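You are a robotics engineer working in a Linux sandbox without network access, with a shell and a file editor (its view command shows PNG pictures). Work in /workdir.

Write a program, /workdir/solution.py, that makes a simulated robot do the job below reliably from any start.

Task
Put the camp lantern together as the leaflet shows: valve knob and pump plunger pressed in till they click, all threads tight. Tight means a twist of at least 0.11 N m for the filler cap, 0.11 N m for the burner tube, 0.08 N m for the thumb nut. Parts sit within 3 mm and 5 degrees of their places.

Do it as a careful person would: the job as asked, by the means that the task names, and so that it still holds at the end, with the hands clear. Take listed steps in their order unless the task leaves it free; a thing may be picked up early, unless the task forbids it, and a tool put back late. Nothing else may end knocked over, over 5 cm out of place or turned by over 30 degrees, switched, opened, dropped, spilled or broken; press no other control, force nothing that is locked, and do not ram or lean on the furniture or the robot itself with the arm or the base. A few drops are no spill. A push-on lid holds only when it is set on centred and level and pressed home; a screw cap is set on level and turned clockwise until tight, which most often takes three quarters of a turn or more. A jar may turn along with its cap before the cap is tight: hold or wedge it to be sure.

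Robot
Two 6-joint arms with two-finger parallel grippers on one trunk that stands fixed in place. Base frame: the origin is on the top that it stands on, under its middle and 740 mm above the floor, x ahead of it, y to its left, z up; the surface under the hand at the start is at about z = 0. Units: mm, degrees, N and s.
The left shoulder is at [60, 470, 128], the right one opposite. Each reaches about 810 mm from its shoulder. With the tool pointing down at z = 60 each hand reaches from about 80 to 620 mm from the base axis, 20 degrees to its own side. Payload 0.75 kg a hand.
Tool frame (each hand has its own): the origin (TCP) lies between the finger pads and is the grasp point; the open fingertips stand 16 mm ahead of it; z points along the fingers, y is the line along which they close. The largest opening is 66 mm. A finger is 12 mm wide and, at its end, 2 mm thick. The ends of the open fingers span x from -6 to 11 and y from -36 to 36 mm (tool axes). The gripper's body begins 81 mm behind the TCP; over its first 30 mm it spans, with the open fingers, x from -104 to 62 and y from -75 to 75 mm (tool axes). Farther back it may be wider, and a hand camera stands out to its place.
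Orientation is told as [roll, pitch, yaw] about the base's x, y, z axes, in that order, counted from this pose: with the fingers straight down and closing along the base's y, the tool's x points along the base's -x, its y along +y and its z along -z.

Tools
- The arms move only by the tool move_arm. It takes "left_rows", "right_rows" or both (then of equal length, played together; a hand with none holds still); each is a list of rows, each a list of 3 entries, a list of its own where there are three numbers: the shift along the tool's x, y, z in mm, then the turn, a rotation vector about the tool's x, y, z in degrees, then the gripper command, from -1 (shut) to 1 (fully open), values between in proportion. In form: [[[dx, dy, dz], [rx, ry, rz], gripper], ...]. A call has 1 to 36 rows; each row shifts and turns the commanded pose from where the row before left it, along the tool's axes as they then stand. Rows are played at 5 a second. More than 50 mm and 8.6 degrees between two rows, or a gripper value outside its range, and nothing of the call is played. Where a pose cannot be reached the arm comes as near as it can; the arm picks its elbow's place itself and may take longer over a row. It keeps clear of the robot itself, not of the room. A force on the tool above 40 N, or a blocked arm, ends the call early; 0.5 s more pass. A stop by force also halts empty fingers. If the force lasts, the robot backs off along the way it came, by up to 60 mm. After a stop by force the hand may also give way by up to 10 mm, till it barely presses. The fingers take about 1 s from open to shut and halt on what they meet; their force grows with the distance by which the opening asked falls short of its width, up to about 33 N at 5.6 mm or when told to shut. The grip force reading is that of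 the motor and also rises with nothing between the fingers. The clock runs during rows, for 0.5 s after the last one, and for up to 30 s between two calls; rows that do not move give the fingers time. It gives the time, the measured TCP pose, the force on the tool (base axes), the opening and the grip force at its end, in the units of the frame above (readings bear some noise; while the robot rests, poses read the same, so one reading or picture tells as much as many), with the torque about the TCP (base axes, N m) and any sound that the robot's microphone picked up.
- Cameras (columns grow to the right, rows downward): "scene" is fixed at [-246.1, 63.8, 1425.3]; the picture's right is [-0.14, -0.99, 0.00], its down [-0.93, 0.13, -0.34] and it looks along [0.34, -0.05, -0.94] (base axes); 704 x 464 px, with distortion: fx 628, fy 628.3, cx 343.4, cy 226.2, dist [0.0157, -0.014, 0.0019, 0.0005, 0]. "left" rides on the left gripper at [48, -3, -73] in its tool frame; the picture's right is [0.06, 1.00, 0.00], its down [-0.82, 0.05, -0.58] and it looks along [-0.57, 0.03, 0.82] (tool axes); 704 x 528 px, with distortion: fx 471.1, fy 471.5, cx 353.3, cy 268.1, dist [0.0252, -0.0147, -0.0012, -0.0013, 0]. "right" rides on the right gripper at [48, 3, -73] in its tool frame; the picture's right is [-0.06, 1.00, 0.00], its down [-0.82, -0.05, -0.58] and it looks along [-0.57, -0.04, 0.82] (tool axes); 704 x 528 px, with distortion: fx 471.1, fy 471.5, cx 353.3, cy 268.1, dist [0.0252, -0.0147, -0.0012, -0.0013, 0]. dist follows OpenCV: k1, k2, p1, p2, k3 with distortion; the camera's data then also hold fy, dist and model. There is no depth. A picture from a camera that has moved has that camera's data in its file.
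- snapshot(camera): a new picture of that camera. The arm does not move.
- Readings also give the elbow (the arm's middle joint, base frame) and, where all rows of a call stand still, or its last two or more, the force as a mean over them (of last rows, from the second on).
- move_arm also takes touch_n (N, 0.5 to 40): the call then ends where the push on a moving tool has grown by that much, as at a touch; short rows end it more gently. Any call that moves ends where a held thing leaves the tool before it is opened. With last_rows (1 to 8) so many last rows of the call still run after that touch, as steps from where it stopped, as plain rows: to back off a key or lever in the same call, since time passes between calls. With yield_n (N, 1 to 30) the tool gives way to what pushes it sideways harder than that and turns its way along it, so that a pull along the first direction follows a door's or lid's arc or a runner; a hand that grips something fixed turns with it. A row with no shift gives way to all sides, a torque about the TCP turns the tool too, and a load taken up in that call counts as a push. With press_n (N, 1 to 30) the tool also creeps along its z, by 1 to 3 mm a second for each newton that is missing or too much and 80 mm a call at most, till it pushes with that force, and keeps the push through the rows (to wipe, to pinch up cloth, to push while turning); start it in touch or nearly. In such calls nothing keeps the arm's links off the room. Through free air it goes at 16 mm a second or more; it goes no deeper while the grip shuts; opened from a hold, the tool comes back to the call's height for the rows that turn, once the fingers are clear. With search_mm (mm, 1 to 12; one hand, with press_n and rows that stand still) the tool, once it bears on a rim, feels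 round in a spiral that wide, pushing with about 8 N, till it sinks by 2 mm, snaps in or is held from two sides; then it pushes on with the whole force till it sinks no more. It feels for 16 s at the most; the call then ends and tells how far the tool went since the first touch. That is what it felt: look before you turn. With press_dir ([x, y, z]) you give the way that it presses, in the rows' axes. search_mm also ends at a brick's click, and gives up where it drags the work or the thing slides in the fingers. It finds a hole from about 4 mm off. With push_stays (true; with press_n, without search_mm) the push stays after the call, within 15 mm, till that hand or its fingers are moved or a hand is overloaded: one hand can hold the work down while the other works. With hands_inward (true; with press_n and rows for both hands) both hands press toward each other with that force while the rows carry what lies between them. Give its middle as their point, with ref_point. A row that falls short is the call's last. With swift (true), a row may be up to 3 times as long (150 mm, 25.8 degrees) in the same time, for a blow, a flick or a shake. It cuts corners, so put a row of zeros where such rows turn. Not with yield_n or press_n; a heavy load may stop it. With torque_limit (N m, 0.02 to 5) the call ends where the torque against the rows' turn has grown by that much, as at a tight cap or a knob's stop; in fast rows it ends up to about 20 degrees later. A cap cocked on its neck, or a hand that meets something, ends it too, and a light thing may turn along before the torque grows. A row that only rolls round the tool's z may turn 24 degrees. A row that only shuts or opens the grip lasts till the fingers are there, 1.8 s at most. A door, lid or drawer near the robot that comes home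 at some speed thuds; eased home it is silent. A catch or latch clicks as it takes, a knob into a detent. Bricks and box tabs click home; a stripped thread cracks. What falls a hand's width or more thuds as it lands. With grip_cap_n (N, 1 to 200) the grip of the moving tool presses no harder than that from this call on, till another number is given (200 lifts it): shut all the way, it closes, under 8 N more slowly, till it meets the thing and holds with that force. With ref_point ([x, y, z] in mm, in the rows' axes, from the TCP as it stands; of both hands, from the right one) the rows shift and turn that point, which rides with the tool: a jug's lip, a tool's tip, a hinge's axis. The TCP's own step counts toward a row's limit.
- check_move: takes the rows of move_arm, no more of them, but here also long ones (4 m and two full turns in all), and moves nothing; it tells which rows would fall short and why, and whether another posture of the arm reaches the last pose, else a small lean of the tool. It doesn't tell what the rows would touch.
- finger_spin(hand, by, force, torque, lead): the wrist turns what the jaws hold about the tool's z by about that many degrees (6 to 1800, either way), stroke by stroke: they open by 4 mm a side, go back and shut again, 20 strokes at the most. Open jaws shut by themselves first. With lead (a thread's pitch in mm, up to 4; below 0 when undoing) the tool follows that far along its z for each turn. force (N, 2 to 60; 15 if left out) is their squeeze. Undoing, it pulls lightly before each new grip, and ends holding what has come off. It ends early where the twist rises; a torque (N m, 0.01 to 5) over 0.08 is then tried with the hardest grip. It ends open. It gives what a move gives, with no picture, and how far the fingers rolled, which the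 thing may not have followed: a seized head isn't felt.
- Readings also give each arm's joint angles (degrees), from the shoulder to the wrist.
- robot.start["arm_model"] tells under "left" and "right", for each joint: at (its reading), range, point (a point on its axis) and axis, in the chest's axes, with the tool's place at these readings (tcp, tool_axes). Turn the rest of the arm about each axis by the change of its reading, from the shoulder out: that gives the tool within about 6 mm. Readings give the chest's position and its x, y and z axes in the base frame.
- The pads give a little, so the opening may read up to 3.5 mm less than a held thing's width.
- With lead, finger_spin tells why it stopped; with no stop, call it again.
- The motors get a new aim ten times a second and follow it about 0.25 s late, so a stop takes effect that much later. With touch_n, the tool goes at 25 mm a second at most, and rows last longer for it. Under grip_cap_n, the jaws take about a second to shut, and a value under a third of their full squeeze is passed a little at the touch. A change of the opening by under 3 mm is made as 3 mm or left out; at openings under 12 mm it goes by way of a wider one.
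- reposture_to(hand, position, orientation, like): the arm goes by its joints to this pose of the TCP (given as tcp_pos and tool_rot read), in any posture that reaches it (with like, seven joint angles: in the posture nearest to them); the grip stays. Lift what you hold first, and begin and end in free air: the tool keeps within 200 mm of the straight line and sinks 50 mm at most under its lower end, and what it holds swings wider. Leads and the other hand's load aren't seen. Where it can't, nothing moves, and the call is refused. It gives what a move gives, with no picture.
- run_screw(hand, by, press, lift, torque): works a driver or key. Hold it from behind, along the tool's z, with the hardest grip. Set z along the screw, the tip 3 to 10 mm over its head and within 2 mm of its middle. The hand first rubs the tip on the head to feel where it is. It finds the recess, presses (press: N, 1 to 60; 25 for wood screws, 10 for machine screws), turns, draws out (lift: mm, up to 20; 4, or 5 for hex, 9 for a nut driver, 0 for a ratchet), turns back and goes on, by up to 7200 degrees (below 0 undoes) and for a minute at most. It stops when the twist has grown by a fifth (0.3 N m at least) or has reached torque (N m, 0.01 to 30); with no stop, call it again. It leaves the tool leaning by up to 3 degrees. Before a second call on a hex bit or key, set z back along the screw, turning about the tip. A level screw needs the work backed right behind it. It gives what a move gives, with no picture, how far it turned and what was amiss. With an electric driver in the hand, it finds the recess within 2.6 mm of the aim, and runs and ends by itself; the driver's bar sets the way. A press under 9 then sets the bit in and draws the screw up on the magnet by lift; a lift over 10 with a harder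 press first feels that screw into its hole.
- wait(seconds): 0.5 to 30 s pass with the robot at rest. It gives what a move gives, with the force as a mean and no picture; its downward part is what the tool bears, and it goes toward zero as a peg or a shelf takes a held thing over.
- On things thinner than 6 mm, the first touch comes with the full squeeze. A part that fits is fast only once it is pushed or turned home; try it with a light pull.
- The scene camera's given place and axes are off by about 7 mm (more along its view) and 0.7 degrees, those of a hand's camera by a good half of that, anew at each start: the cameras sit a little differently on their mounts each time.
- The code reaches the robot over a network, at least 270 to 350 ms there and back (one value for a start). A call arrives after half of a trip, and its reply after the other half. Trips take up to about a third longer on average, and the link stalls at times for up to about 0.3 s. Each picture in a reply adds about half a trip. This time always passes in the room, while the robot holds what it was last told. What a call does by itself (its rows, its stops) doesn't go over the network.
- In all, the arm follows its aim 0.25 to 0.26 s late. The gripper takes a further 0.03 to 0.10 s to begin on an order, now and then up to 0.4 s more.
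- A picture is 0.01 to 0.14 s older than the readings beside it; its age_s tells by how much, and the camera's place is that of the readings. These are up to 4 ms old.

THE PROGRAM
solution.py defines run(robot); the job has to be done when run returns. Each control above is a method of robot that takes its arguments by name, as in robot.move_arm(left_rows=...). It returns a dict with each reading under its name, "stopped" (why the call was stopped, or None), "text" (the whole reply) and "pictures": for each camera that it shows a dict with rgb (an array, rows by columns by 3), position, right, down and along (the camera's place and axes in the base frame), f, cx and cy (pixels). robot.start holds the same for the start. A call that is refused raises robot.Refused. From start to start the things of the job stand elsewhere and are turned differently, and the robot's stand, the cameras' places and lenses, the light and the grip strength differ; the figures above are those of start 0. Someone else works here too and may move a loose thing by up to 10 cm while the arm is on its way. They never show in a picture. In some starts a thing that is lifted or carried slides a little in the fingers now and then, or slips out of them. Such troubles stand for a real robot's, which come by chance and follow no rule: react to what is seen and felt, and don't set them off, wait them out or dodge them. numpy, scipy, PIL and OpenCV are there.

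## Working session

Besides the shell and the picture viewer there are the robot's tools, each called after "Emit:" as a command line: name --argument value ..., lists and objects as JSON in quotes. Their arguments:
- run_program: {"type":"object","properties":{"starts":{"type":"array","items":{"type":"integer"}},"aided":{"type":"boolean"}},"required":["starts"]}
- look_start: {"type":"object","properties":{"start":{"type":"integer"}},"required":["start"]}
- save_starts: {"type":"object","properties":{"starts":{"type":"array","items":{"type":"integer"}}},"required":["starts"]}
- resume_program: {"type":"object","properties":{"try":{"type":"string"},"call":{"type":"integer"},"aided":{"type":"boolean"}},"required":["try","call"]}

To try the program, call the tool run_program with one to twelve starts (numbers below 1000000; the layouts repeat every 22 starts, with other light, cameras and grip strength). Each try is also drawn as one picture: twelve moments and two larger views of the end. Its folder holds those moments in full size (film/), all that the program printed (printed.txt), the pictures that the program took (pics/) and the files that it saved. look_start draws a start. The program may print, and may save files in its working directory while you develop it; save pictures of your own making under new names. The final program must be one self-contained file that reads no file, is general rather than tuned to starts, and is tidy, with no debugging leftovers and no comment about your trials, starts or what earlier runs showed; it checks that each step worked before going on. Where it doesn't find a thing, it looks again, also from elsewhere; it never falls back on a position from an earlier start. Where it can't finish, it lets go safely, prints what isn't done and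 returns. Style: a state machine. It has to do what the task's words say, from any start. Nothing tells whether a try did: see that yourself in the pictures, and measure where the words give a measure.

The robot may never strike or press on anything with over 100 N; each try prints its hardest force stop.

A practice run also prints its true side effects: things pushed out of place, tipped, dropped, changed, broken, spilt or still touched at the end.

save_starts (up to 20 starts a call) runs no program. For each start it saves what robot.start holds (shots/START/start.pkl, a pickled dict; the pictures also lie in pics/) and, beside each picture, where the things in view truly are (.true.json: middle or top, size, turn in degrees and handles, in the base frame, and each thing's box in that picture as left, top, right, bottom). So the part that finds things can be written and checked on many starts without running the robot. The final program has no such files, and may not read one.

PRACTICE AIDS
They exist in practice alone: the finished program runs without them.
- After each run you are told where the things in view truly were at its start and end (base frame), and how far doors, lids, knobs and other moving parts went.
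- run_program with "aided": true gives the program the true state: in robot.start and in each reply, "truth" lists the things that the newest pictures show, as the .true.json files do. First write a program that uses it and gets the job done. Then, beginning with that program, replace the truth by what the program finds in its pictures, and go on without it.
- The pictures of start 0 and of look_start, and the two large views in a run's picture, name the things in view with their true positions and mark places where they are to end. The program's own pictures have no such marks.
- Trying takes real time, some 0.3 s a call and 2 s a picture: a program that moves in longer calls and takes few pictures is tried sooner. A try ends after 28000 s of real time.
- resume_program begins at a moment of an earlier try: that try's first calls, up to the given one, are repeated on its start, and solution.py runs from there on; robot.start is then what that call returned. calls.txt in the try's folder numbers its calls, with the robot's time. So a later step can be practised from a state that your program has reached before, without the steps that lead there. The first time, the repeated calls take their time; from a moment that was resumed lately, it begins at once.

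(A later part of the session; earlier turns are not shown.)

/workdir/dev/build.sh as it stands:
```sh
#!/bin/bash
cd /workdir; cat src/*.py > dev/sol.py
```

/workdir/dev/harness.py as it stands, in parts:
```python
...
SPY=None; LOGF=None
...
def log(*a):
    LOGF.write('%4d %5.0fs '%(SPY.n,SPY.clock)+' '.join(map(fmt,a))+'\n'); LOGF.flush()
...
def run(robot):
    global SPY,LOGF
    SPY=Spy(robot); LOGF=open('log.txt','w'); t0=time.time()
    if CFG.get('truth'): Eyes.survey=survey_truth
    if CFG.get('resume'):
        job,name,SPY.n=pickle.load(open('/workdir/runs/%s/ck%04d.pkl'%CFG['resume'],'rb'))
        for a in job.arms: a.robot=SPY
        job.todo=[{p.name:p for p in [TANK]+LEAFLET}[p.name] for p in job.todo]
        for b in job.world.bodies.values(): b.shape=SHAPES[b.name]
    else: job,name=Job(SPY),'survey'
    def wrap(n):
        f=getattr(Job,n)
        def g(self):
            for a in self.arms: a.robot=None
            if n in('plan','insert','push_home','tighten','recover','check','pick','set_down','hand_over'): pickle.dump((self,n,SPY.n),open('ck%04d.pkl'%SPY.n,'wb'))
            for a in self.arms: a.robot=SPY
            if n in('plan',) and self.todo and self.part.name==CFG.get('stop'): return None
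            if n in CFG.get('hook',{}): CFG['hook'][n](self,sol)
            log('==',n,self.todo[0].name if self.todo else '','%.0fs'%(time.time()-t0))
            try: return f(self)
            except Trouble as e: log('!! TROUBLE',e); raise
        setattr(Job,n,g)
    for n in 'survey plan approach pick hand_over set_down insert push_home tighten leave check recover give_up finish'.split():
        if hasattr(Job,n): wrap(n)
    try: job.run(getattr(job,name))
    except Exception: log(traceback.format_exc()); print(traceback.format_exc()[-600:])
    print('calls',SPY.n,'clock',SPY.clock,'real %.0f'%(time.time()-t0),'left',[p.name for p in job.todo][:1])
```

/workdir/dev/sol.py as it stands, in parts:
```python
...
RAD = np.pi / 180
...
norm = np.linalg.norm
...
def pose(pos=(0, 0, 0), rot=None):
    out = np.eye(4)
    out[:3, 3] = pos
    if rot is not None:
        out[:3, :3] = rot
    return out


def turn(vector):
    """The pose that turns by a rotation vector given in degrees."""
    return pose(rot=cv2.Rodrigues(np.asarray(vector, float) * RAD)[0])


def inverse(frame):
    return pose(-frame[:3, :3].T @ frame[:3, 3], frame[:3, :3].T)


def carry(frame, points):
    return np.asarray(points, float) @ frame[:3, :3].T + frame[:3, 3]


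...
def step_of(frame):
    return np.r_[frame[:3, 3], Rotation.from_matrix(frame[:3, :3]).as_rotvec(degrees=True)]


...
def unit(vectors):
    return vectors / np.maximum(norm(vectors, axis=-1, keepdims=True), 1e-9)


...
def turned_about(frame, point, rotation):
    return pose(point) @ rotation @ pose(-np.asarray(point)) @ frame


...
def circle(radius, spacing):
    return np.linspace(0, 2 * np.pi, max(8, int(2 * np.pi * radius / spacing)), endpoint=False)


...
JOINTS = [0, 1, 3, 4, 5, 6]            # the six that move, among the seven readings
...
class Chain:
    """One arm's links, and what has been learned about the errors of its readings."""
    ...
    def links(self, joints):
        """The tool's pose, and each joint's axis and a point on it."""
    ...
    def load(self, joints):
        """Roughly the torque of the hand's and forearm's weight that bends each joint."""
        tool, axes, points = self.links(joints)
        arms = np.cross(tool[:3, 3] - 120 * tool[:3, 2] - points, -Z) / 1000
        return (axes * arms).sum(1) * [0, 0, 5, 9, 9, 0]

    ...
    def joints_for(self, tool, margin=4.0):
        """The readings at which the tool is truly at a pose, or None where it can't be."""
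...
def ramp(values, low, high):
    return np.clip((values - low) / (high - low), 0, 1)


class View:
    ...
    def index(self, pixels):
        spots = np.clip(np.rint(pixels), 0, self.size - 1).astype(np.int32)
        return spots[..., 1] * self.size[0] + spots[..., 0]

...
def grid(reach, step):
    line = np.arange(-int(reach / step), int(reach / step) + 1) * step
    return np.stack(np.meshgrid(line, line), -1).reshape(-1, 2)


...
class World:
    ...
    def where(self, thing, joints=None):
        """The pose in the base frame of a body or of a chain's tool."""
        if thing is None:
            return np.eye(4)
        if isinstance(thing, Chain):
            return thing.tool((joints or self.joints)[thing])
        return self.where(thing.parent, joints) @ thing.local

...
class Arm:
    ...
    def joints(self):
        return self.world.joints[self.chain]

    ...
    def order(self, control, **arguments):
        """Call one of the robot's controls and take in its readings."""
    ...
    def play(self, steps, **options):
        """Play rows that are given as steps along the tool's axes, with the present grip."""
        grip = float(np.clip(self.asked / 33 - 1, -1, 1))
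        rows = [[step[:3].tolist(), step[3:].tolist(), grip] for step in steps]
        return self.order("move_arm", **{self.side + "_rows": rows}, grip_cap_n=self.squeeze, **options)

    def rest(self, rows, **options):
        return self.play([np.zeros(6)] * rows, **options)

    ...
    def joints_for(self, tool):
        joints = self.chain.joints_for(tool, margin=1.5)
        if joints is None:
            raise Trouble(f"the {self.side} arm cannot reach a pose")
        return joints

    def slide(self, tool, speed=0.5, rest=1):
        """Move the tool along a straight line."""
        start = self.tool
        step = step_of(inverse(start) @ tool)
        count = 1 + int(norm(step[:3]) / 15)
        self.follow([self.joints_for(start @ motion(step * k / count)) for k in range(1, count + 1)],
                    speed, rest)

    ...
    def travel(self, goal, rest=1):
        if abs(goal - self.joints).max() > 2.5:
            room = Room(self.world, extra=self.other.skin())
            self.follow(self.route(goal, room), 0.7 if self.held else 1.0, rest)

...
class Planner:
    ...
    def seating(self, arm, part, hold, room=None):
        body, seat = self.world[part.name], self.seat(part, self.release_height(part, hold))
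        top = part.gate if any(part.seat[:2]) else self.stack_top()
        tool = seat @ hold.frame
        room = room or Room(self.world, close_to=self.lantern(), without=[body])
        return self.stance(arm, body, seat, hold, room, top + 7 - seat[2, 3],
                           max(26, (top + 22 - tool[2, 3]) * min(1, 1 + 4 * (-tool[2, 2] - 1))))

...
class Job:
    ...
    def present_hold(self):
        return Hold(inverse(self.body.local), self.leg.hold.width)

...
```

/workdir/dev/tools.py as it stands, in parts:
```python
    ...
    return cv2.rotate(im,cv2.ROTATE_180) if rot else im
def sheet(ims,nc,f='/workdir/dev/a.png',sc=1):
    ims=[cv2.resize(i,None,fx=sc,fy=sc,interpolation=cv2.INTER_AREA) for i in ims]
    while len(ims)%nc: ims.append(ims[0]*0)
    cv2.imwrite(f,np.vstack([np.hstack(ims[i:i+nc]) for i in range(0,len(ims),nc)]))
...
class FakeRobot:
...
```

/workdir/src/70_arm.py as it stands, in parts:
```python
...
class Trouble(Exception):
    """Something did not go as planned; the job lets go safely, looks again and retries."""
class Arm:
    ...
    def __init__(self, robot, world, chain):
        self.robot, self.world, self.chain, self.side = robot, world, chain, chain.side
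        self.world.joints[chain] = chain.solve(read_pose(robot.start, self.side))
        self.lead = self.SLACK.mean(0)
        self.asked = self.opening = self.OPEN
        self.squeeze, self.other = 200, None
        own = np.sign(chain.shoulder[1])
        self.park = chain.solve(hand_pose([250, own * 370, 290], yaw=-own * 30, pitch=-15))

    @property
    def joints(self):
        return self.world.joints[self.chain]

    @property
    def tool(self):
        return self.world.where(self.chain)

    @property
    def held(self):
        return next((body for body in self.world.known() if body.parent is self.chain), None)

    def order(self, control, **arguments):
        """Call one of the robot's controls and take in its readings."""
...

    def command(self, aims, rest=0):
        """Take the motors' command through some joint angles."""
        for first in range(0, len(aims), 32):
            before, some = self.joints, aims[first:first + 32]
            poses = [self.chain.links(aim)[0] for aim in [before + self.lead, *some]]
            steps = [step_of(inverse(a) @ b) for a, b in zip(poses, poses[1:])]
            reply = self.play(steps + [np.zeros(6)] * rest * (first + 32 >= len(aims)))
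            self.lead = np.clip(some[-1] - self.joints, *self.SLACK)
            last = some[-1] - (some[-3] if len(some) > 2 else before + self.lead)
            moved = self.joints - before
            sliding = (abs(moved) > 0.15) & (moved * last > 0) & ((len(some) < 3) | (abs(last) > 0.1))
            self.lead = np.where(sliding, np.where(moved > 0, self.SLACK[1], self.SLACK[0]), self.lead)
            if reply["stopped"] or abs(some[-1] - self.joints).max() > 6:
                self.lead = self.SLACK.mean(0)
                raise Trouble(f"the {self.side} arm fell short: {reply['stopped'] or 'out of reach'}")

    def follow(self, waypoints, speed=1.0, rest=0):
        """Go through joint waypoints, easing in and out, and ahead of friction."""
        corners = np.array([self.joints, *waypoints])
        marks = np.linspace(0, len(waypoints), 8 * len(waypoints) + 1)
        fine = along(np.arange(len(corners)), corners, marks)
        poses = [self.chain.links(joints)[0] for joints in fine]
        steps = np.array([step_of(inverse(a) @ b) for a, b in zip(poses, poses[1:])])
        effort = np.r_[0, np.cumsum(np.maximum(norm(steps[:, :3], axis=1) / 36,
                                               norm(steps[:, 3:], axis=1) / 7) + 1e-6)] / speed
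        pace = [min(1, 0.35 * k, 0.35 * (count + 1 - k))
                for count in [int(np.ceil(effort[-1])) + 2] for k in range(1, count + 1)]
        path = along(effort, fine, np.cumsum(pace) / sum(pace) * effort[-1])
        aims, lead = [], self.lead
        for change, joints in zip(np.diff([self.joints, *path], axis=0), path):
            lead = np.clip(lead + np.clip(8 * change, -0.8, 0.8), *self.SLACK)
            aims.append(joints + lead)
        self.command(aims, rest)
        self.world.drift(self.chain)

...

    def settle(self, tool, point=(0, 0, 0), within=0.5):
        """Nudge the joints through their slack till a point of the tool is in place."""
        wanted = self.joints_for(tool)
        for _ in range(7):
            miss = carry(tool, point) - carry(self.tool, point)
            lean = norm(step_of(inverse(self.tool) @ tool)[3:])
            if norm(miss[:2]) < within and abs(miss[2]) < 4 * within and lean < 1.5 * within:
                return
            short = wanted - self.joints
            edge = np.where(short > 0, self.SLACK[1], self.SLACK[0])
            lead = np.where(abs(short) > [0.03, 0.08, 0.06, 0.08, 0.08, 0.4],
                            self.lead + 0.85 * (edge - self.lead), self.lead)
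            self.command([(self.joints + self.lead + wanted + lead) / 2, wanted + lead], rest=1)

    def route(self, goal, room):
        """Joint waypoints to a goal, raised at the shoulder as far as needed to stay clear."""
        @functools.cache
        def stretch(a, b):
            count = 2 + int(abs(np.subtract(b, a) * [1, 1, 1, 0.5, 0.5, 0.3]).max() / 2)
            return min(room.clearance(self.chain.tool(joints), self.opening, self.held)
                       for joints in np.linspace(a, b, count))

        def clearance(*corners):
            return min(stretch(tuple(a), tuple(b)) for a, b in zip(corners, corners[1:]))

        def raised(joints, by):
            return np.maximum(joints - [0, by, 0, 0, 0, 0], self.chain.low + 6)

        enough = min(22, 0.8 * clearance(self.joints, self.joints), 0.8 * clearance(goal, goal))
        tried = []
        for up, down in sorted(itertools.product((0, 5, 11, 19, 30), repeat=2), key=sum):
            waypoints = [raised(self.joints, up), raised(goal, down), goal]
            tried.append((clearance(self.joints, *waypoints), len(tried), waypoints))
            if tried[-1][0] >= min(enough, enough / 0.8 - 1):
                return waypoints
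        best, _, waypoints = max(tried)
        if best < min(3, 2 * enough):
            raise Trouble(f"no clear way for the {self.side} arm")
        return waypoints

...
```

View /workdir/start0/pics/000_scene.png

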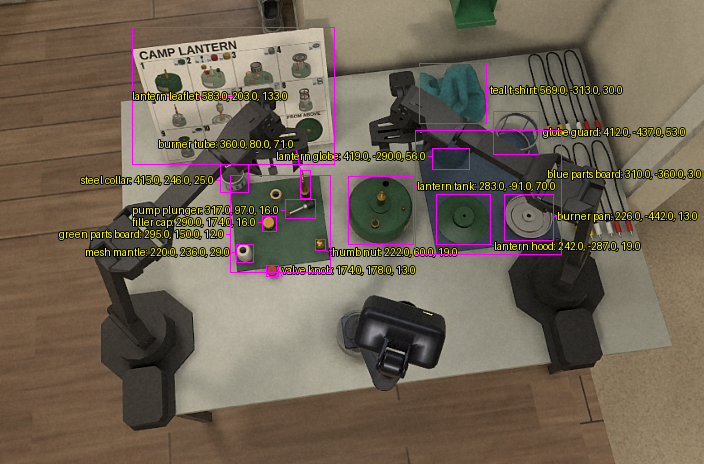

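```bash
cd /workdir; ls runs; ls runs/010_start5 | head -80; cat runs/010_start5/log.txt | cut -c1-220 | tail -90; nproc
```

```text
003_start1
004_start5
005_start5
006_start5
007_start0
007_start15
007_start5
008_start5
009_start5
010_start5
calls.log
calls.txt
ck0020.pkl
ck0022.pkl
ck0032.pkl
ck0047.pkl
ck0067.pkl
ck0073.pkl
ck0074.pkl
ck0077.pkl
ck0083.pkl
ck0093.pkl
ck0096.pkl
ck0102.pkl
ck0129.pkl
ck0135.pkl
ck0136.pkl
ck0139.pkl
ck0146.pkl
ck0153.pkl
ck0156.pkl
ck0171.pkl
ck0194.pkl
ck0196.pkl
film
film.png
log.txt
o0022.jpg
o0032.jpg
o0034.jpg
o0036.jpg
o0047.jpg
o0049.jpg
o0057.jpg
o0064.jpg
o0074.jpg
o0077.jpg
o0083.jpg
o0085.jpg
o0096.jpg
o0102.jpg
o0104.jpg
o0112.jpg
o0120.jpg
o0127.jpg
o0136.jpg
o0139.jpg
o0146.jpg
o0148.jpg
o0156.jpg
o0171.jpg
o0173.jpg
o0181.jpg
o0189.jpg
o0192.jpg
pics
printed.txt
solution.py
  20    36s == plan pump plunger 46s
  20    36s == approach pump plunger 47s
  22    47s refit pump plunger (0.68 1.00)
  22    47s == pick pump plunger 57s
  30    61s gripped 4.40 [-0.2 1.3 0.9 -0.0 0.4 -0.4]
  32    63s held [-9.6 -0.2 32.1 0.2 90.2 0.4] ((0.59 0.38))
  32    63s == hand_over pump plunger 73s
  34    71s held [-9.7 -0.5 32.1 1.7 90.3 1.3] ((0.55 0.40))
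  36    75s refit pump plunger (0.54 1.00)
  43    87s gripped 20.40 [0.1 -0.6 0.1 0.2 0.5 0.0]
  47    96s held [-1.5 0.1 72.8 178.9 3.4 -0.0] ((0.74 0.76))
  47    96s == insert pump plunger 118s
  49   100s held [-1.4 0.1 73.2 179.1 3.4 -0.0] ((0.68 0.76) (0.68 0.23))
  57   112s held [-1.4 0.1 73.0 179.1 2.1 -0.0] ((0.69 0.76) (0.74 0.24))
  57   112s aligned [-0.8 1.1 62.4 0.2]
  64   122s held [-1.4 0.1 72.9 179.2 1.6 0.1] ((0.70 0.76) (0.75 0.24))
  64   122s aligned [-0.2 0.5 60.2 0.4]
  65   125s entered [-0.1 0.3 54.2 0.6]
  67   131s inserted [0.0 0.1 4.3 0.4]
  67   131s == push_home pump plunger 163s
  68   134s 10 [0.4 0.9 3.1 0.8] clock: 133.6 | left_tcp_pos: [243.1, 373.0, 290.6] | left_tool_rot: [-0.1, -16.3, -29.6] | left_contact_force: [2.0, -1.0, 0.3] | left_mean force: [1.47, -0.85, 0.35] | left_ft_torque: [-
  69   136s 20 [1.4 1.9 1.7 1.4] clock: 136.5 | left_tcp_pos: [243.1, 373.1, 290.6] | left_tool_rot: [-0.1, -16.3, -29.6] | left_contact_force: [0.5, 0.3, 0.7] | left_mean force: [1.55, -0.91, 0.48] | left_ft_torque: [-0
  70   139s 30 [2.3 2.7 0.5 2.2] clock: 139.4 | left_tcp_pos: [243.0, 373.1, 290.7] | left_tool_rot: [-0.1, -16.3, -29.6] | left_contact_force: [1.9, -1.0, 0.5] | left_mean force: [1.37, -0.69, 0.49] | left_ft_torque: [0
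  70   139s == leave pump plunger 174s
  73   146s == check pump plunger 180s
  74   146s refit pump plunger (0.86 0.43)
  74   146s checked [-1.6 -0.7 2.3 1.5]
  74   146s == plan valve knob 181s
  75   151s == approach valve knob 185s
  77   154s refit valve knob (0.81 1.00)
  77   154s == pick valve knob 189s
  81   162s gripped 24.20 [0.3 0.6 0.4 -0.3 -0.1 0.1]
  83   164s held [0.5 0.1 18.9 180.0 -2.5 0.8] ((0.66 0.64))
  83   164s == set_down valve knob 200s
  85   170s held [0.5 0.1 19.1 179.9 -2.5 0.4] ((0.74 0.64))
  90   179s set down [-3.7 0.3 4.5 -0.2 1.1 -0.2]
  93   187s == plan valve knob 224s
  94   191s == approach valve knob 227s
  96   195s refit valve knob (0.90 1.00)
  96   195s == pick valve knob 232s
 100   203s gripped 24.40 [0.8 0.4 0.5 -0.0 0.5 0.0]
 102   205s held [-0.6 0.4 19.2 -31.3 -176.6 -0.4] ((0.79 0.65))
 102   205s == insert valve knob 242s
 104   211s held [-0.5 0.3 19.0 -31.3 -176.6 -0.3] ((0.75 0.65) (0.63 0.38))
 112   222s held [-0.6 0.4 18.9 -31.3 -176.5 -0.4] ((0.72 0.66) (0.59 0.37))
 112   222s aligned [-2.1 1.7 17.8 0.2]
 120   234s held [-0.5 0.4 19.0 -31.3 -176.6 -0.3] ((0.75 0.66) (0.58 0.33))
 120   234s aligned [0.2 1.0 15.4 0.1]
 127   244s held [-0.6 0.4 19.0 -31.3 -176.6 -0.3] ((0.75 0.66) (0.60 0.34))
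 127   244s aligned [0.3 0.5 17.5 0.1]
 128   247s entered [1.5 0.1 9.7 0.4]
 129   250s inserted [1.7 0.0 1.2 0.4]
 129   250s == push_home valve knob 303s
 130   253s 10 [1.9 0.5 1.2 0.6] clock: 252.7 | left_tcp_pos: [242.4, 377.9, 292.2] | left_tool_rot: [-0.4, -16.3, -30.1] | left_contact_force: [-0.1, -0.8, 0.0] | left_mean force: [1.06, -0.69, 0.27] | left_ft_torque: [
 131   256s 20 [2.5 0.7 0.5 1.3] clock: 255.5 | left_tcp_pos: [242.4, 377.9, 292.2] | left_tool_rot: [-0.4, -16.4, -30.1] | left_contact_force: [0.9, -1.3, 0.7] | left_mean force: [0.9, -0.61, 0.29] | left_ft_torque: [-0
 132   258s 30 [2.6 1.6 -4.0 2.1] clock: 258.4 | left_tcp_pos: [242.3, 377.9, 292.3] | left_tool_rot: [-0.4, -16.4, -30.1] | left_contact_force: [0.7, 0.3, 0.0] | left_mean force: [0.7, -0.57, 0.3] | left_ft_torque: [0.0
 132   258s == leave valve knob 316s
 135   265s == check valve knob 322s
 136   265s refit valve knob (0.78 1.00)
 136   265s checked [1.0 -0.5 -0.5 0.4]
 136   265s == plan filler cap 323s
 137   269s == approach filler cap 327s
 139   272s refit filler cap (0.75 1.00)
 139   272s == pick filler cap 331s
 144   282s gripped 28.80 [0.3 -0.4 2.2 -0.1 0.4 0.4]
 146   284s held [-0.1 0.0 17.1 -172.2 -52.3 -0.6] ((0.73 0.66))
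 146   284s == set_down filler cap 343s
 148   288s held [-0.1 0.0 17.1 -172.1 -52.4 -0.4] ((0.79 0.66))
 150   293s set down [0.6 -0.2 -0.1 -0.1 -0.2 0.0]
 153   300s == plan filler cap 359s
 154   304s == approach filler cap 363s
 156   308s refit filler cap (0.88 1.00)
 156   308s == pick filler cap 367s
 169   329s gripped 28.80 [0.6 1.1 -1.6 0.2 0.1 -0.4]
 171   331s held [-1.1 -0.1 21.2 7.6 -179.6 -0.2] ((0.84 0.72))
 171   331s == insert filler cap 387s
 173   335s held [-0.9 -0.1 21.2 -7.6 179.8 0.1] ((0.76 0.71) (0.66 0.51))
 181   347s held [-0.9 -0.1 21.0 -7.7 179.8 -0.0] ((0.78 0.71) (0.62 0.47))
 181   347s aligned [-3.6 -0.1 16.5 0.1]
 189   358s held [-1.0 -0.1 21.1 -7.6 179.8 -0.0] ((0.78 0.71) (0.63 0.47))
 189   358s aligned [-0.1 -1.1 16.5 0.3]
 192   362s held [-0.9 -0.1 21.1 -7.6 179.8 0.0] ((0.76 0.71) (0.66 0.48))
 192   362s aligned [-0.0 -0.4 16.9 0.1]
 193   365s entered [-0.1 -0.5 11.3 0.1]
 194   368s inserted [0.1 -1.1 5.1 0.3]
 194   368s == tighten filler cap 436s
 195   439s clock: 438.9 | left_tcp_pos: [243.8, 376.5, 291.9] | left_tool_rot: [-0.8, -16.2, -29.8] | left_contact_force: [0.4, -0.1, -0.2] | left_mean force: [0.18, -0.19, 0.0] | left_ft_torque: [0.0, 0.01, 0.0] | left
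 195   439s == leave filler cap 506s
 196   441s !! TROUBLE the right arm cannot reach a pose
 196   441s == recover filler cap 508s
2
```

```bash
cd /workdir; cat > dev/cfg.py <<'EOF'
truth=1
resume=('010_start5',171)
def h(job,sol):
    import numpy as np, pickle
    from sol import step_of,inverse,pose,Z
    arm=job.arm; st=job.fitter.seating(arm,job.part,job.present_hold())
    arm.travel(arm.joints_for(pose(Z*50)@st.raised)); arm.slide(pose(Z*25)@st.raised)
    aim=arm.joints+arm.lead; D=[]
    def go(new,tag,n=1):
        nonlocal aim
        P=[arm.chain.links(aim+(new-aim)*k/n)[0] for k in range(n+1)]
        arm.play([step_of(inverse(a)@b) for a,b in zip(P,P[1:])]); aim=new; D.append((tag,aim.copy(),arm.joints.copy()))
    for js,st_ in (((0,4),(.08,.1)),((2,3),(.16,.1)),((1,),(.25,))):
        for s in [1]*8+[-1]*14+[1]*12:
            d=np.zeros(6); d[list(js)]=np.array(st_)*s; go(aim+d,js)
    pickle.dump(D,open('stair.pkl','wb')); raise SystemError
hook={'insert':h}
EOF
```

```text
(no output)
```

Emit:
resume_program --try "010_start5" --call 171 --aided true

```text
start 5: the program ran to its end; ended at 450 s after 104 calls; force stops 0; side effects: camp cap is still touched; picture: runs/011_start5/film.png
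truly, at the start (base frame, mm): lantern tank middle [305.0, -91.0, 70.0], turned 19.0 degrees; steel collar middle [436.0, 272.0, 25.0], turned -146.0 degrees; burner pan middle [283.0, -428.0, 13.0], turned -90.0 degrees; mesh mantle middle [340.0, 80.0, 29.0], turned -90.0 degrees; lantern globe middle [445.0, -305.0, 56.0], turned -164.0 degrees; globe guard middle [428.0, -428.0, 53.0], turned -90.0 degrees; lantern hood middle [290.0, -280.0, 19.0], turned -90.0 degrees; filler cap middle [281.0, 157.0, 16.0], turned 98.0 degrees; valve knob middle [225.0, 184.0, 13.0], turned -11.0 degrees; pump plunger middle [336.0, 235.0, 16.0], turned -180.0 degrees; burner tube middle [410.0, 80.0, 71.0], turned -90.0 degrees; thumb nut middle [392.0, 124.0, 19.0], turned 81.0 degrees; green parts board middle [345.0, 150.0, 12.0], turned -90.0 degrees; blue parts board middle [358.0, -353.0, 3.0], turned -90.0 degrees; lantern leaflet middle [629.0, 213.0, 133.0], turned -91.0 degrees; teal t-shirt middle [619.0, -313.0, 30.0], its own corners (two of the hem, then the upper outer ends) [[627.0, -351.0, 4.0], [572.0, -338.0, 1.0], [615.0, -250.0, 1.0], [685.0, -375.0, 1.0]], the middle of its top edge [661.0, -315.0, 3.0], 20% lying open
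truly, at the end (base frame, mm): lantern tank middle [306.0, -91.0, 70.0], turned 20.0 degrees; steel collar middle [436.0, 272.0, 25.0], turned -146.0 degrees; burner pan middle [283.0, -428.0, 13.0], turned -90.0 degrees; mesh mantle middle [340.0, 80.0, 29.0], turned -90.0 degrees; lantern globe middle [445.0, -305.0, 56.0], turned -164.0 degrees; globe guard middle [428.0, -428.0, 53.0], turned -90.0 degrees; lantern hood middle [290.0, -280.0, 19.0], turned -90.0 degrees; filler cap middle [243.0, -110.0, 105.0], turned 35.0 degrees; pump plunger middle [356.0, -73.0, 53.0], turned 23.0 degrees; burner tube middle [410.0, 80.0, 71.0], turned -90.0 degrees; thumb nut middle [392.0, 124.0, 19.0], turned 81.0 degrees; blue parts board middle [358.0, -353.0, 3.0], turned -90.0 degrees; green parts board middle [345.0, 150.0, 12.0], turned -90.0 degrees; teal t-shirt middle [619.0, -313.0, 30.0], its own corners (two of the hem, then the upper outer ends) [[627.0, -351.0, 4.0], [572.0, -338.0, 1.0], [615.0, -250.0, 1.0], [685.0, -375.0, 1.0]], the middle of its top edge [661.0, -315.0, 3.0], 20% lying open
Traceback (most recent call last):
  File "/workdir/dev/harness.py", line 74, in run
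    try: job.run(getattr(job,name))
         ~~~~~~~^^^^^^^^^^^^^^^^^^^
  File "/workdir/dev/sol.py", line 1482, in run
    state = state()
  File "/workdir/dev/harness.py", line 67, in g
    if n in CFG.get('hook',{}): CFG['hook'][n](self,sol)
                                ~~~~~~~~~~~~~~^^^^^^^^^^
  File "<string>", line 16, in h
SystemError

calls 275 clock 449.9 real 125 left ['filler cap']
```

```bash
cd /workdir; cat > dev/t8.py <<'EOF'
import pickle,numpy as np,matplotlib; matplotlib.use('Agg'); import matplotlib.pyplot as plt
D=pickle.load(open('/workdir/runs/011_start5/stair.pkl','rb'))
A=np.array([d[1] for d in D]); Q=np.array([d[2] for d in D])
f,ax=plt.subplots(5,1,figsize=(10,9))
for j in range(5): ax[j].plot(A[:,j]-Q[0,j],'.-'); ax[j].plot(Q[:,j]-Q[0,j],'.-'); ax[j].grid(); ax[j].set_ylabel('j%d'%(j+1))
plt.tight_layout(); plt.savefig('/workdir/dev/a.png',dpi=90)
EOF
python dev/t8.py
```

```text
Traceback (most recent call last):
  File "/workdir/dev/t8.py", line 1, in <module>
    import pickle,numpy as np,matplotlib; matplotlib.use('Agg'); import matplotlib.pyplot as plt
    ^^^^^^^^^^^^^^^^^^^^^^^^^^^^^^^^^^^^
ModuleNotFoundError: No module named 'matplotlib'
```

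View /workdir/dev/a.png

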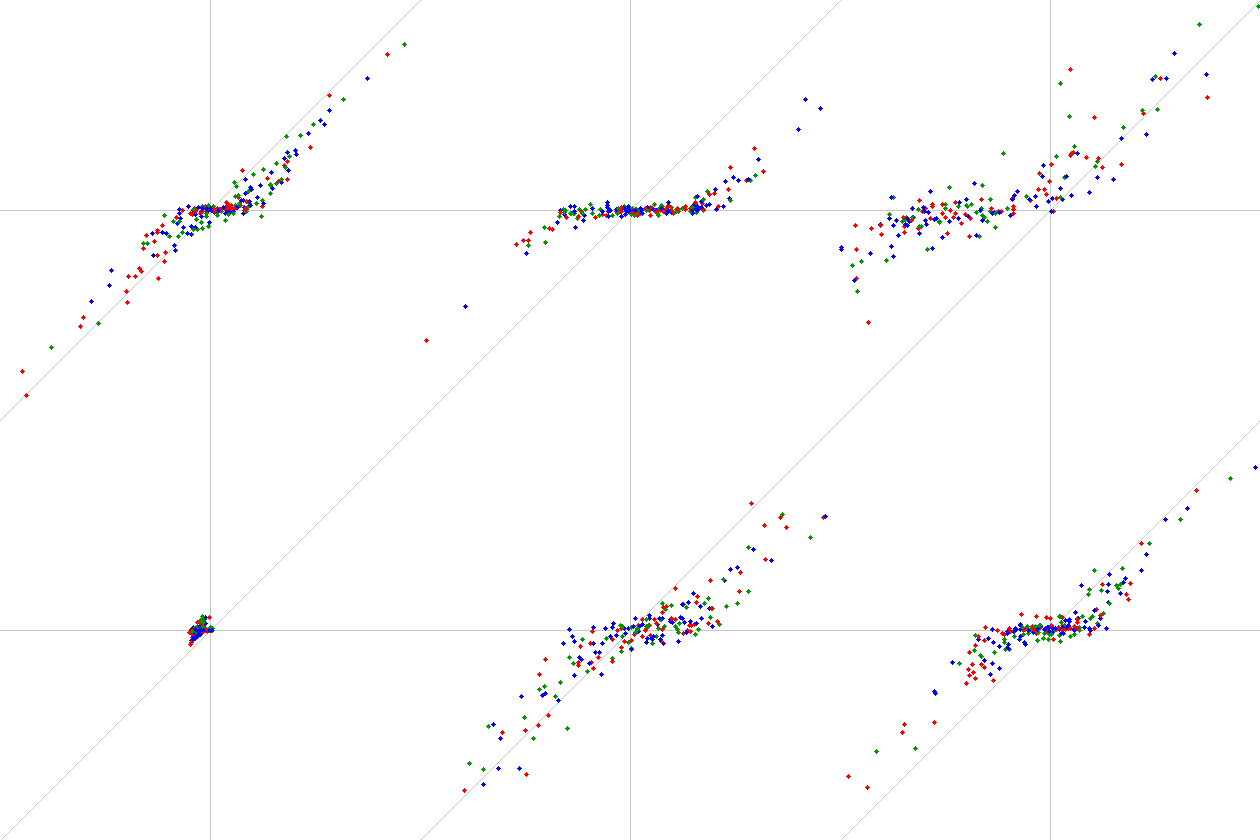

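```bash
cd /workdir; cat >> dev/tools.py <<'EOF'
def plot(panels,f='/workdir/dev/a.png',W=1000,H=170):
    ims=[]
    for name,series in panels:
        im=np.full((H,W,3),255,np.uint8); lo=min(np.min(s) for s in series); hi=max(np.max(s) for s in series)+1e-6
        for s,c in zip(series,[(255,0,0),(0,0,255),(0,150,0),(0,0,0),(200,0,200)]):
            p=np.c_[np.linspace(50,W-10,len(s)),H-8-(np.array(s)-lo)/(hi-lo)*(H-16)].round().astype(np.int32)
            cv2.polylines(im,[p],False,c,1,cv2.LINE_AA); [cv2.circle(im,tuple(x.tolist()),2,c,-1) for x in p]
        for t,y in(('%.2f'%hi,14),(name,H//2),('%.2f'%lo,H-6)): cv2.putText(im,t,(0,y),0,.42,(0,0,0))
        im[-1]=128; ims.append(im)
    cv2.imwrite(f,np.vstack(ims))
EOF
cat > dev/t8.py <<'EOF'
from tools import *
D=pickle.load(open('/workdir/runs/011_start5/stair.pkl','rb'))
A=np.array([d[1] for d in D]); Q=np.array([d[2] for d in D])
plot([('j%d'%(j+1),[A[:,j]-Q[0,j],Q[:,j]-Q[0,j]]) for j in range(5)])
EOF
python dev/t8.py
```

```text
(no output)
```

View /workdir/dev/a.png

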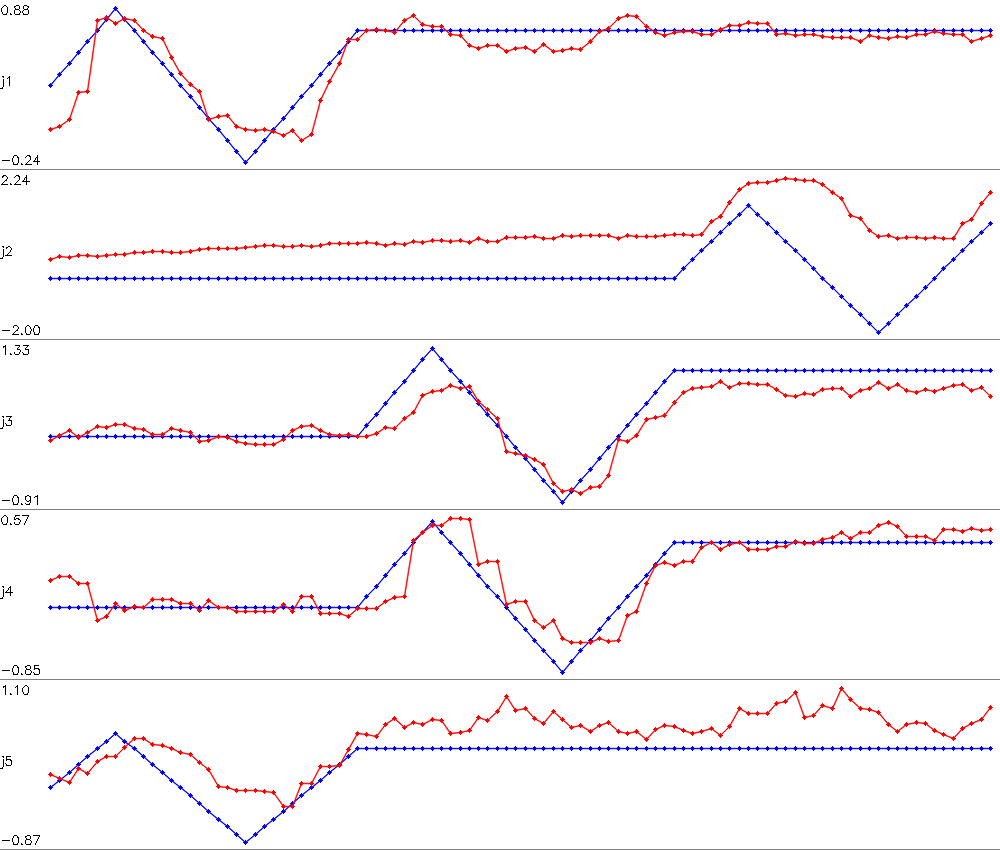

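```bash
cd /workdir; cat > dev/cfg.py <<'EOF'
truth=1
resume=('010_start5',171)
def h(job,sol):
    import numpy as np, pickle
    from sol import step_of,inverse,pose,Z
    arm=job.arm; st=job.fitter.seating(arm,job.part,job.present_hold())
    arm.travel(arm.joints_for(pose(Z*50)@st.raised)); arm.slide(pose(Z*25)@st.raised)
    D=[]
    def rec(r): D.append((arm.joints.copy(),r['right_joint angles'],r['right_tcp_pos'],r['right_tool_rot'],r['right_contact_force'],r['clock']))
    for k in range(15): rec(arm.rest(1))
    for k in range(15): rec(arm.order('wait',seconds=.7))
    for k in range(15): rec(arm.play([np.array([0,0,.01*(-1)**k,0,0,0])]))
    for k in range(15): rec(arm.play([np.array([0,0,0,0,0,2.*(-1)**k])]))
    pickle.dump(D,open('stair.pkl','wb')); return 'stop'
hook={'insert':h}
EOF
sed -i "s/            if n in CFG.get('hook',{}): CFG\['hook'\]\[n\](self,sol)/            if n in CFG.get('hook',{}) and CFG['hook'][n](self,sol)=='stop': return None/" dev/harness.py; grep -n hook dev/harness.py
```

```text
67:            if n in CFG.get('hook',{}) and CFG['hook'][n](self,sol)=='stop': return None
```

Emit:
resume_program --try "010_start5" --call 171

```text
start 5: the program ran to its end; ended at 410 s after 62 calls; force stops 0; side effects: camp cap is still touched; picture: runs/012_start5/film.png
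truly, at the start (base frame, mm): lantern tank middle [305.0, -91.0, 70.0], turned 19.0 degrees; steel collar middle [436.0, 272.0, 25.0], turned -146.0 degrees; burner pan middle [283.0, -428.0, 13.0], turned -90.0 degrees; mesh mantle middle [340.0, 80.0, 29.0], turned -90.0 degrees; lantern globe middle [445.0, -305.0, 56.0], turned -164.0 degrees; globe guard middle [428.0, -428.0, 53.0], turned -90.0 degrees; lantern hood middle [290.0, -280.0, 19.0], turned -90.0 degrees; filler cap middle [281.0, 157.0, 16.0], turned 98.0 degrees; valve knob middle [225.0, 184.0, 13.0], turned -11.0 degrees; pump plunger middle [336.0, 235.0, 16.0], turned -180.0 degrees; burner tube middle [410.0, 80.0, 71.0], turned -90.0 degrees; thumb nut middle [392.0, 124.0, 19.0], turned 81.0 degrees; green parts board middle [345.0, 150.0, 12.0], turned -90.0 degrees; blue parts board middle [358.0, -353.0, 3.0], turned -90.0 degrees; lantern leaflet middle [629.0, 213.0, 133.0], turned -91.0 degrees; teal t-shirt middle [619.0, -313.0, 30.0], its own corners (two of the hem, then the upper outer ends) [[627.0, -351.0, 4.0], [572.0, -338.0, 1.0], [615.0, -250.0, 1.0], [685.0, -375.0, 1.0]], the middle of its top edge [661.0, -315.0, 3.0], 20% lying open
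truly, at the end (base frame, mm): lantern tank middle [306.0, -91.0, 70.0], turned 20.0 degrees; steel collar middle [436.0, 272.0, 25.0], turned -146.0 degrees; burner pan middle [283.0, -428.0, 13.0], turned -90.0 degrees; mesh mantle middle [340.0, 80.0, 29.0], turned -90.0 degrees; lantern globe middle [445.0, -305.0, 56.0], turned -164.0 degrees; globe guard middle [428.0, -428.0, 53.0], turned -90.0 degrees; lantern hood middle [290.0, -280.0, 19.0], turned -90.0 degrees; filler cap middle [252.0, -106.0, 118.0], turned 33.0 degrees; valve knob middle [324.0, -142.0, 80.0], turned -97.0 degrees; pump plunger middle [356.0, -73.0, 53.0], turned 23.0 degrees; burner tube middle [410.0, 80.0, 71.0], turned -90.0 degrees; thumb nut middle [392.0, 124.0, 19.0], turned 81.0 degrees; blue parts board middle [358.0, -353.0, 3.0], turned -90.0 degrees; green parts board middle [345.0, 150.0, 12.0], turned -90.0 degrees; teal t-shirt middle [619.0, -313.0, 30.0], its own corners (two of the hem, then the upper outer ends) [[627.0, -351.0, 4.0], [572.0, -338.0, 1.0], [615.0, -250.0, 1.0], [685.0, -375.0, 1.0]], the middle of its top edge [661.0, -315.0, 3.0], 20% lying open
calls 233 clock 410.1 real 81 left ['filler cap']
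```

```bash
cd /workdir; cat > dev/t8.py <<'EOF'
from tools import *
D=pickle.load(open(sorted(glob.glob('/workdir/runs/*/stair.pkl'))[-1],'rb'))
Q=np.array([d[0] for d in D]); J=np.array([d[1] for d in D])[:,JOINTS]; P=np.array([d[2] for d in D]); R=np.array([d[3] for d in D])
plot([('j%d'%(j+1),[Q[:,j]-Q[0,j],J[:,j]-Q[0,j]]) for j in range(5)]+[('pos',list((P-P[0]).T)),('rot',list((R-R[0]).T[:2]))],H=130)
EOF
python dev/t8.py
```

```text
(no output)
```

View /workdir/dev/a.png

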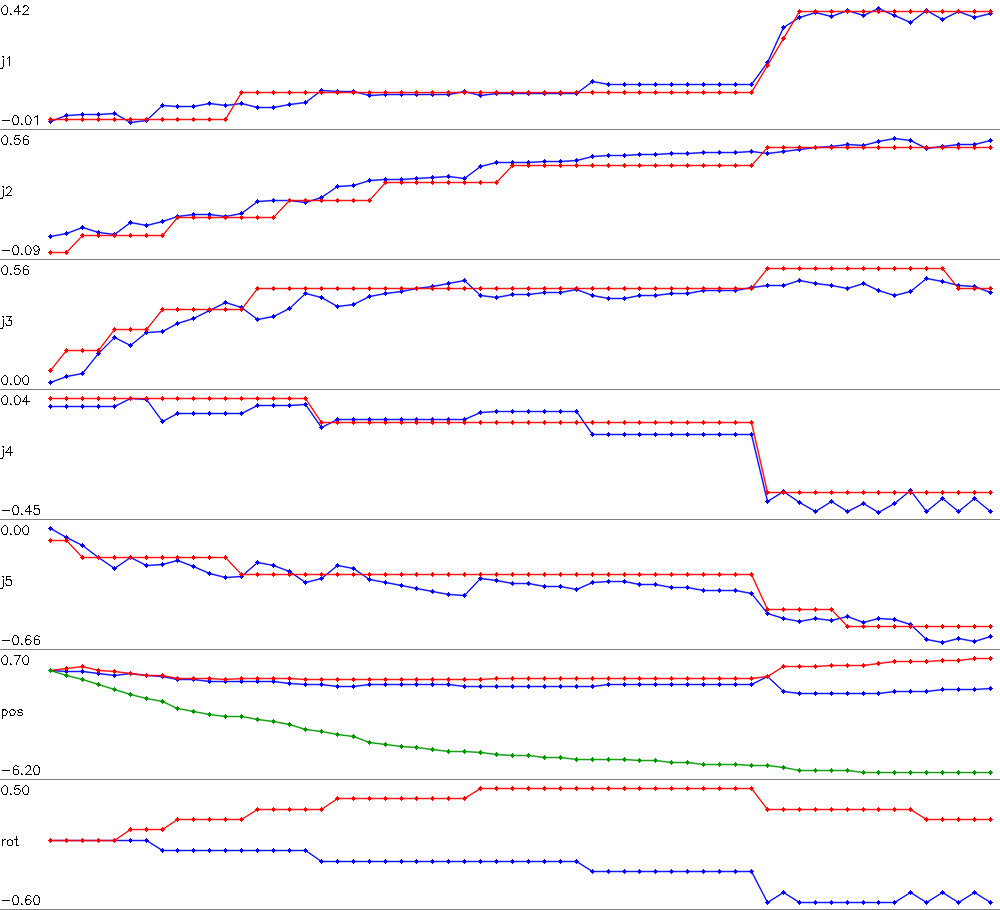

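```bash
cd /workdir; cat > dev/t8.py <<'EOF'
from tools import *
D=pickle.load(open('/workdir/runs/011_start5/stair.pkl','rb'))
ch=Chain(FakeRobot(5).start,'right')
A=np.array([ch.links(d[1])[0] for d in D]); Q=np.array([ch.links(d[2])[0] for d in D])
r=unit(np.r_[Q[0,:2,3]-ch.shoulder[:2],0]); t=np.cross(Z,r)
f=lambda T,ax:(T[:,:3,3]-Q[0,:3,3])@ax
g=lambda T,ax:(T[:,:3,2]-Q[0,:3,2])@ax/RAD
plot([(n,[f(A,ax),f(Q,ax)]) for n,ax in(('tan',t),('rad',r),('z',Z))]+[(n,[g(A,ax),g(Q,ax)]) for n,ax in(('otan',t),('orad',r))],H=180)
EOF
python dev/t8.py
```

```text
(no output)
```

View /workdir/dev/a.png

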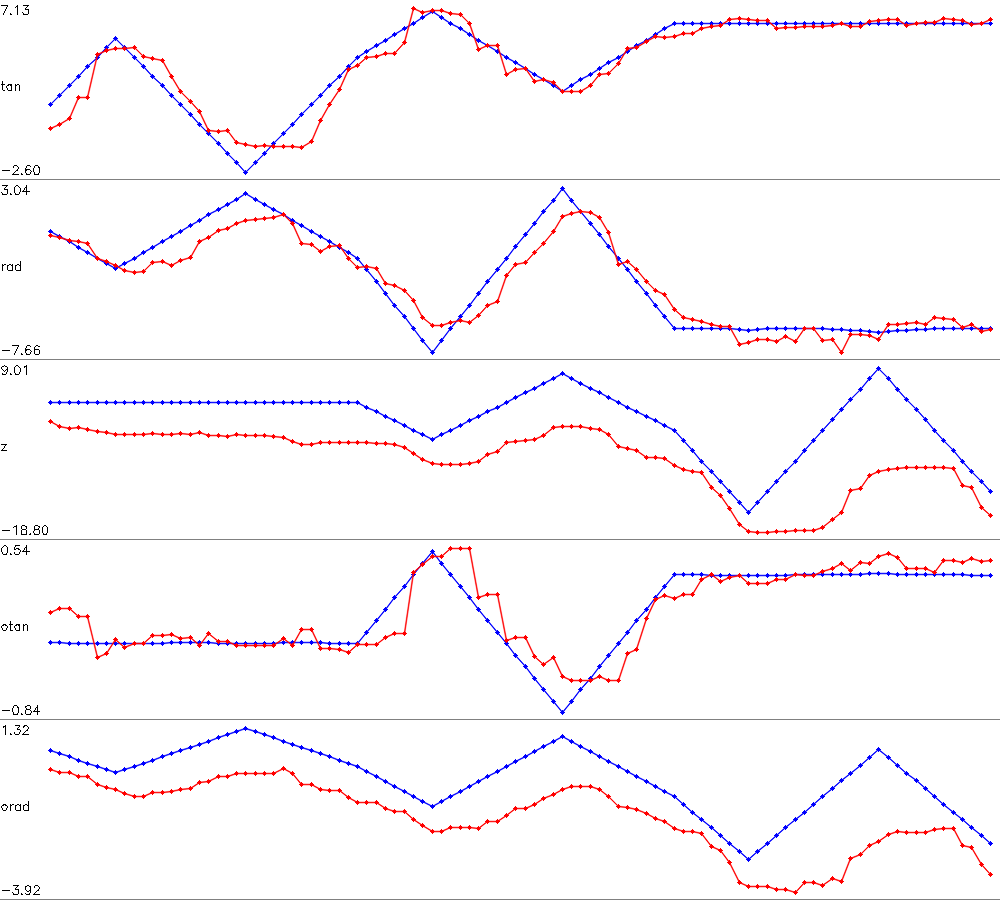

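```bash
cd /workdir; python - <<'EOF'
import re
s=open('src/70_arm.py').read()
a=s.index('    def command(self'); b=s.index('    def follow(self')
s=s[:a]+'''    def command(self, aims, rest=0):
        """Take the motors' command through some joint angles."""
        for first in range(0, len(aims), 32):
            before, some = self.joints, aims[first:first + 32]
            poses = [self.chain.links(aim)[0] for aim in [self.aim, *some]]
            steps = [step_of(inverse(a) @ b) for a, b in zip(poses, poses[1:])]
            reply = self.play(steps + [np.zeros(6)] * rest * (first + 32 >= len(aims)))
            if reply["stopped"] or abs(some[-1] - self.joints).max() > 6:
                self.aim = self.joints + self.SLACK.mean(0)
                raise Trouble(f"the {self.side} arm fell short: {reply['stopped'] or 'out of reach'}")
            # The command cannot be read, but a joint that has just moved far trails it by a known lead.
            moved, last = self.joints - before, some[-1] - some[-min(4, len(some))]
            sliding = (abs(moved) > 2) & (moved * last > 0) & (abs(last) > 0.5)
            self.aim = self.joints + np.where(sliding, np.where(moved > 0, self.SLACK[1], self.SLACK[0]),
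                                              np.clip(some[-1] - self.joints, *self.SLACK))

'''+s[b:]
a=s.index('    def settle(self'); b=s.index('    def route(self')
s=s[:a]+'''    def settle(self, tool, point=(0, 0, 0), within=0.6, K=(0.8, 0.5)):
        """Nudge the joints through their slack till a point of the tool is in place."""
        for _ in range(8):
            here = carry(self.tool, point)
            miss, lean = carry(tool, point) - here, step_of(tool @ inverse(self.tool))[3:]
            self.trace.append(np.r_[miss, norm(lean)])
            miss[2] *= abs(miss[2]) > 1 + 2 * within
            lean *= norm(lean) > 0.5 + within
            if norm(miss) < within and not lean.any():
                return
            short = self.joints_for(pose(miss) @ turned_about(self.tool, here, turn(lean))) - self.joints
            slack = np.where(short > 0, self.SLACK[1], self.SLACK[0]) - self.lead
            step = K[0] * short + K[1] * slack * ramp(abs(short), 0.02, 0.12)
            self.command([self.aim + step / 2, self.aim + step])

'''+s[b:]
s=s.replace("        self.lead = self.SLACK.mean(0)\n        self.asked","        self.aim = self.joints + self.SLACK.mean(0)\n        self.asked")
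s=s.replace("        self.lead = self.SLACK.mean(0)\n        return reply","        self.aim = self.joints + self.SLACK.mean(0)\n        return reply")
s=s.replace('''    @property
    def tool(self):''','''    @property
    def lead(self):
        return self.aim - self.joints

    @property
    def tool(self):''')
open('src/70_arm.py','w').write(s)
h=open('dev/harness.py').read()
h=h.replace("        for a in job.arms: a.robot=SPY\n        job.todo","        for a in job.arms:\n            a.robot=SPY\n            if 'lead' in a.__dict__: a.aim=a.joints+a.__dict__.pop('lead')\n        job.todo")
open('dev/harness.py','w').write(h)
EOF
dev/build.sh
cat > dev/cfg.py <<'EOF'
truth=1
resume=('010_start5',171)
def h(job,sol):
    import numpy as np, pickle
    from sol import step_of,inverse,pose,Z,log
    arm=job.arm; st=job.fitter.seating(arm,job.part,job.present_hold()); rng=np.random.default_rng(0)
    arm.travel(arm.joints_for(pose(Z*50)@st.raised))
    for K in ((.8,.5),(1,.25),(.6,.8)):
      for k in range(9):
        T=pose(np.r_[rng.normal(0,2,2),25])@st.raised
        arm.slide(pose(np.r_[rng.normal(0,5,2),25])@T); arm.slide(T); arm.trace=[]
        arm.settle(T,K=K); arm.slide(pose(-Z*7)@T,.1)
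        log(K,[np.round(np.linalg.norm(t[:2]),1) for t in arm.trace],arm.trace[-1],'then',(pose(-Z*7)@T-arm.tool)[:3,3])
    return 'stop'
hook={'insert':h}
EOF
```

```text
(no output)
```

Emit:
resume_program --try "010_start5" --call 171

```text
start 5: the program ran to its end; ended at 592 s after 158 calls; force stops 0; side effects: camp cap is still touched; picture: runs/013_start5/film.png
truly, at the start (base frame, mm): lantern tank middle [305.0, -91.0, 70.0], turned 19.0 degrees; steel collar middle [436.0, 272.0, 25.0], turned -146.0 degrees; burner pan middle [283.0, -428.0, 13.0], turned -90.0 degrees; mesh mantle middle [340.0, 80.0, 29.0], turned -90.0 degrees; lantern globe middle [445.0, -305.0, 56.0], turned -164.0 degrees; globe guard middle [428.0, -428.0, 53.0], turned -90.0 degrees; lantern hood middle [290.0, -280.0, 19.0], turned -90.0 degrees; filler cap middle [281.0, 157.0, 16.0], turned 98.0 degrees; valve knob middle [225.0, 184.0, 13.0], turned -11.0 degrees; pump plunger middle [336.0, 235.0, 16.0], turned -180.0 degrees; burner tube middle [410.0, 80.0, 71.0], turned -90.0 degrees; thumb nut middle [392.0, 124.0, 19.0], turned 81.0 degrees; green parts board middle [345.0, 150.0, 12.0], turned -90.0 degrees; blue parts board middle [358.0, -353.0, 3.0], turned -90.0 degrees; lantern leaflet middle [629.0, 213.0, 133.0], turned -91.0 degrees; teal t-shirt middle [619.0, -313.0, 30.0], its own corners (two of the hem, then the upper outer ends) [[627.0, -351.0, 4.0], [572.0, -338.0, 1.0], [615.0, -250.0, 1.0], [685.0, -375.0, 1.0]], the middle of its top edge [661.0, -315.0, 3.0], 20% lying open
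truly, at the end (base frame, mm): lantern tank middle [306.0, -91.0, 70.0], turned 20.0 degrees; steel collar middle [436.0, 272.0, 25.0], turned -146.0 degrees; burner pan middle [283.0, -428.0, 13.0], turned -90.0 degrees; mesh mantle middle [340.0, 80.0, 29.0], turned -90.0 degrees; lantern globe middle [445.0, -305.0, 56.0], turned -164.0 degrees; globe guard middle [428.0, -428.0, 53.0], turned -90.0 degrees; lantern hood middle [290.0, -280.0, 19.0], turned -90.0 degrees; filler cap middle [255.0, -109.0, 117.0], turned 34.0 degrees; valve knob middle [324.0, -142.0, 80.0], turned -97.0 degrees; pump plunger middle [356.0, -73.0, 53.0], turned 23.0 degrees; burner tube middle [410.0, 80.0, 71.0], turned -90.0 degrees; thumb nut middle [392.0, 124.0, 19.0], turned 81.0 degrees; blue parts board middle [358.0, -353.0, 3.0], turned -90.0 degrees; green parts board middle [345.0, 150.0, 12.0], turned -90.0 degrees; teal t-shirt middle [619.0, -313.0, 30.0], its own corners (two of the hem, then the upper outer ends) [[627.0, -351.0, 4.0], [572.0, -338.0, 1.0], [615.0, -250.0, 1.0], [685.0, -375.0, 1.0]], the middle of its top edge [661.0, -315.0, 3.0], 20% lying open
calls 329 clock 591.9 real 278 left ['filler cap']
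```

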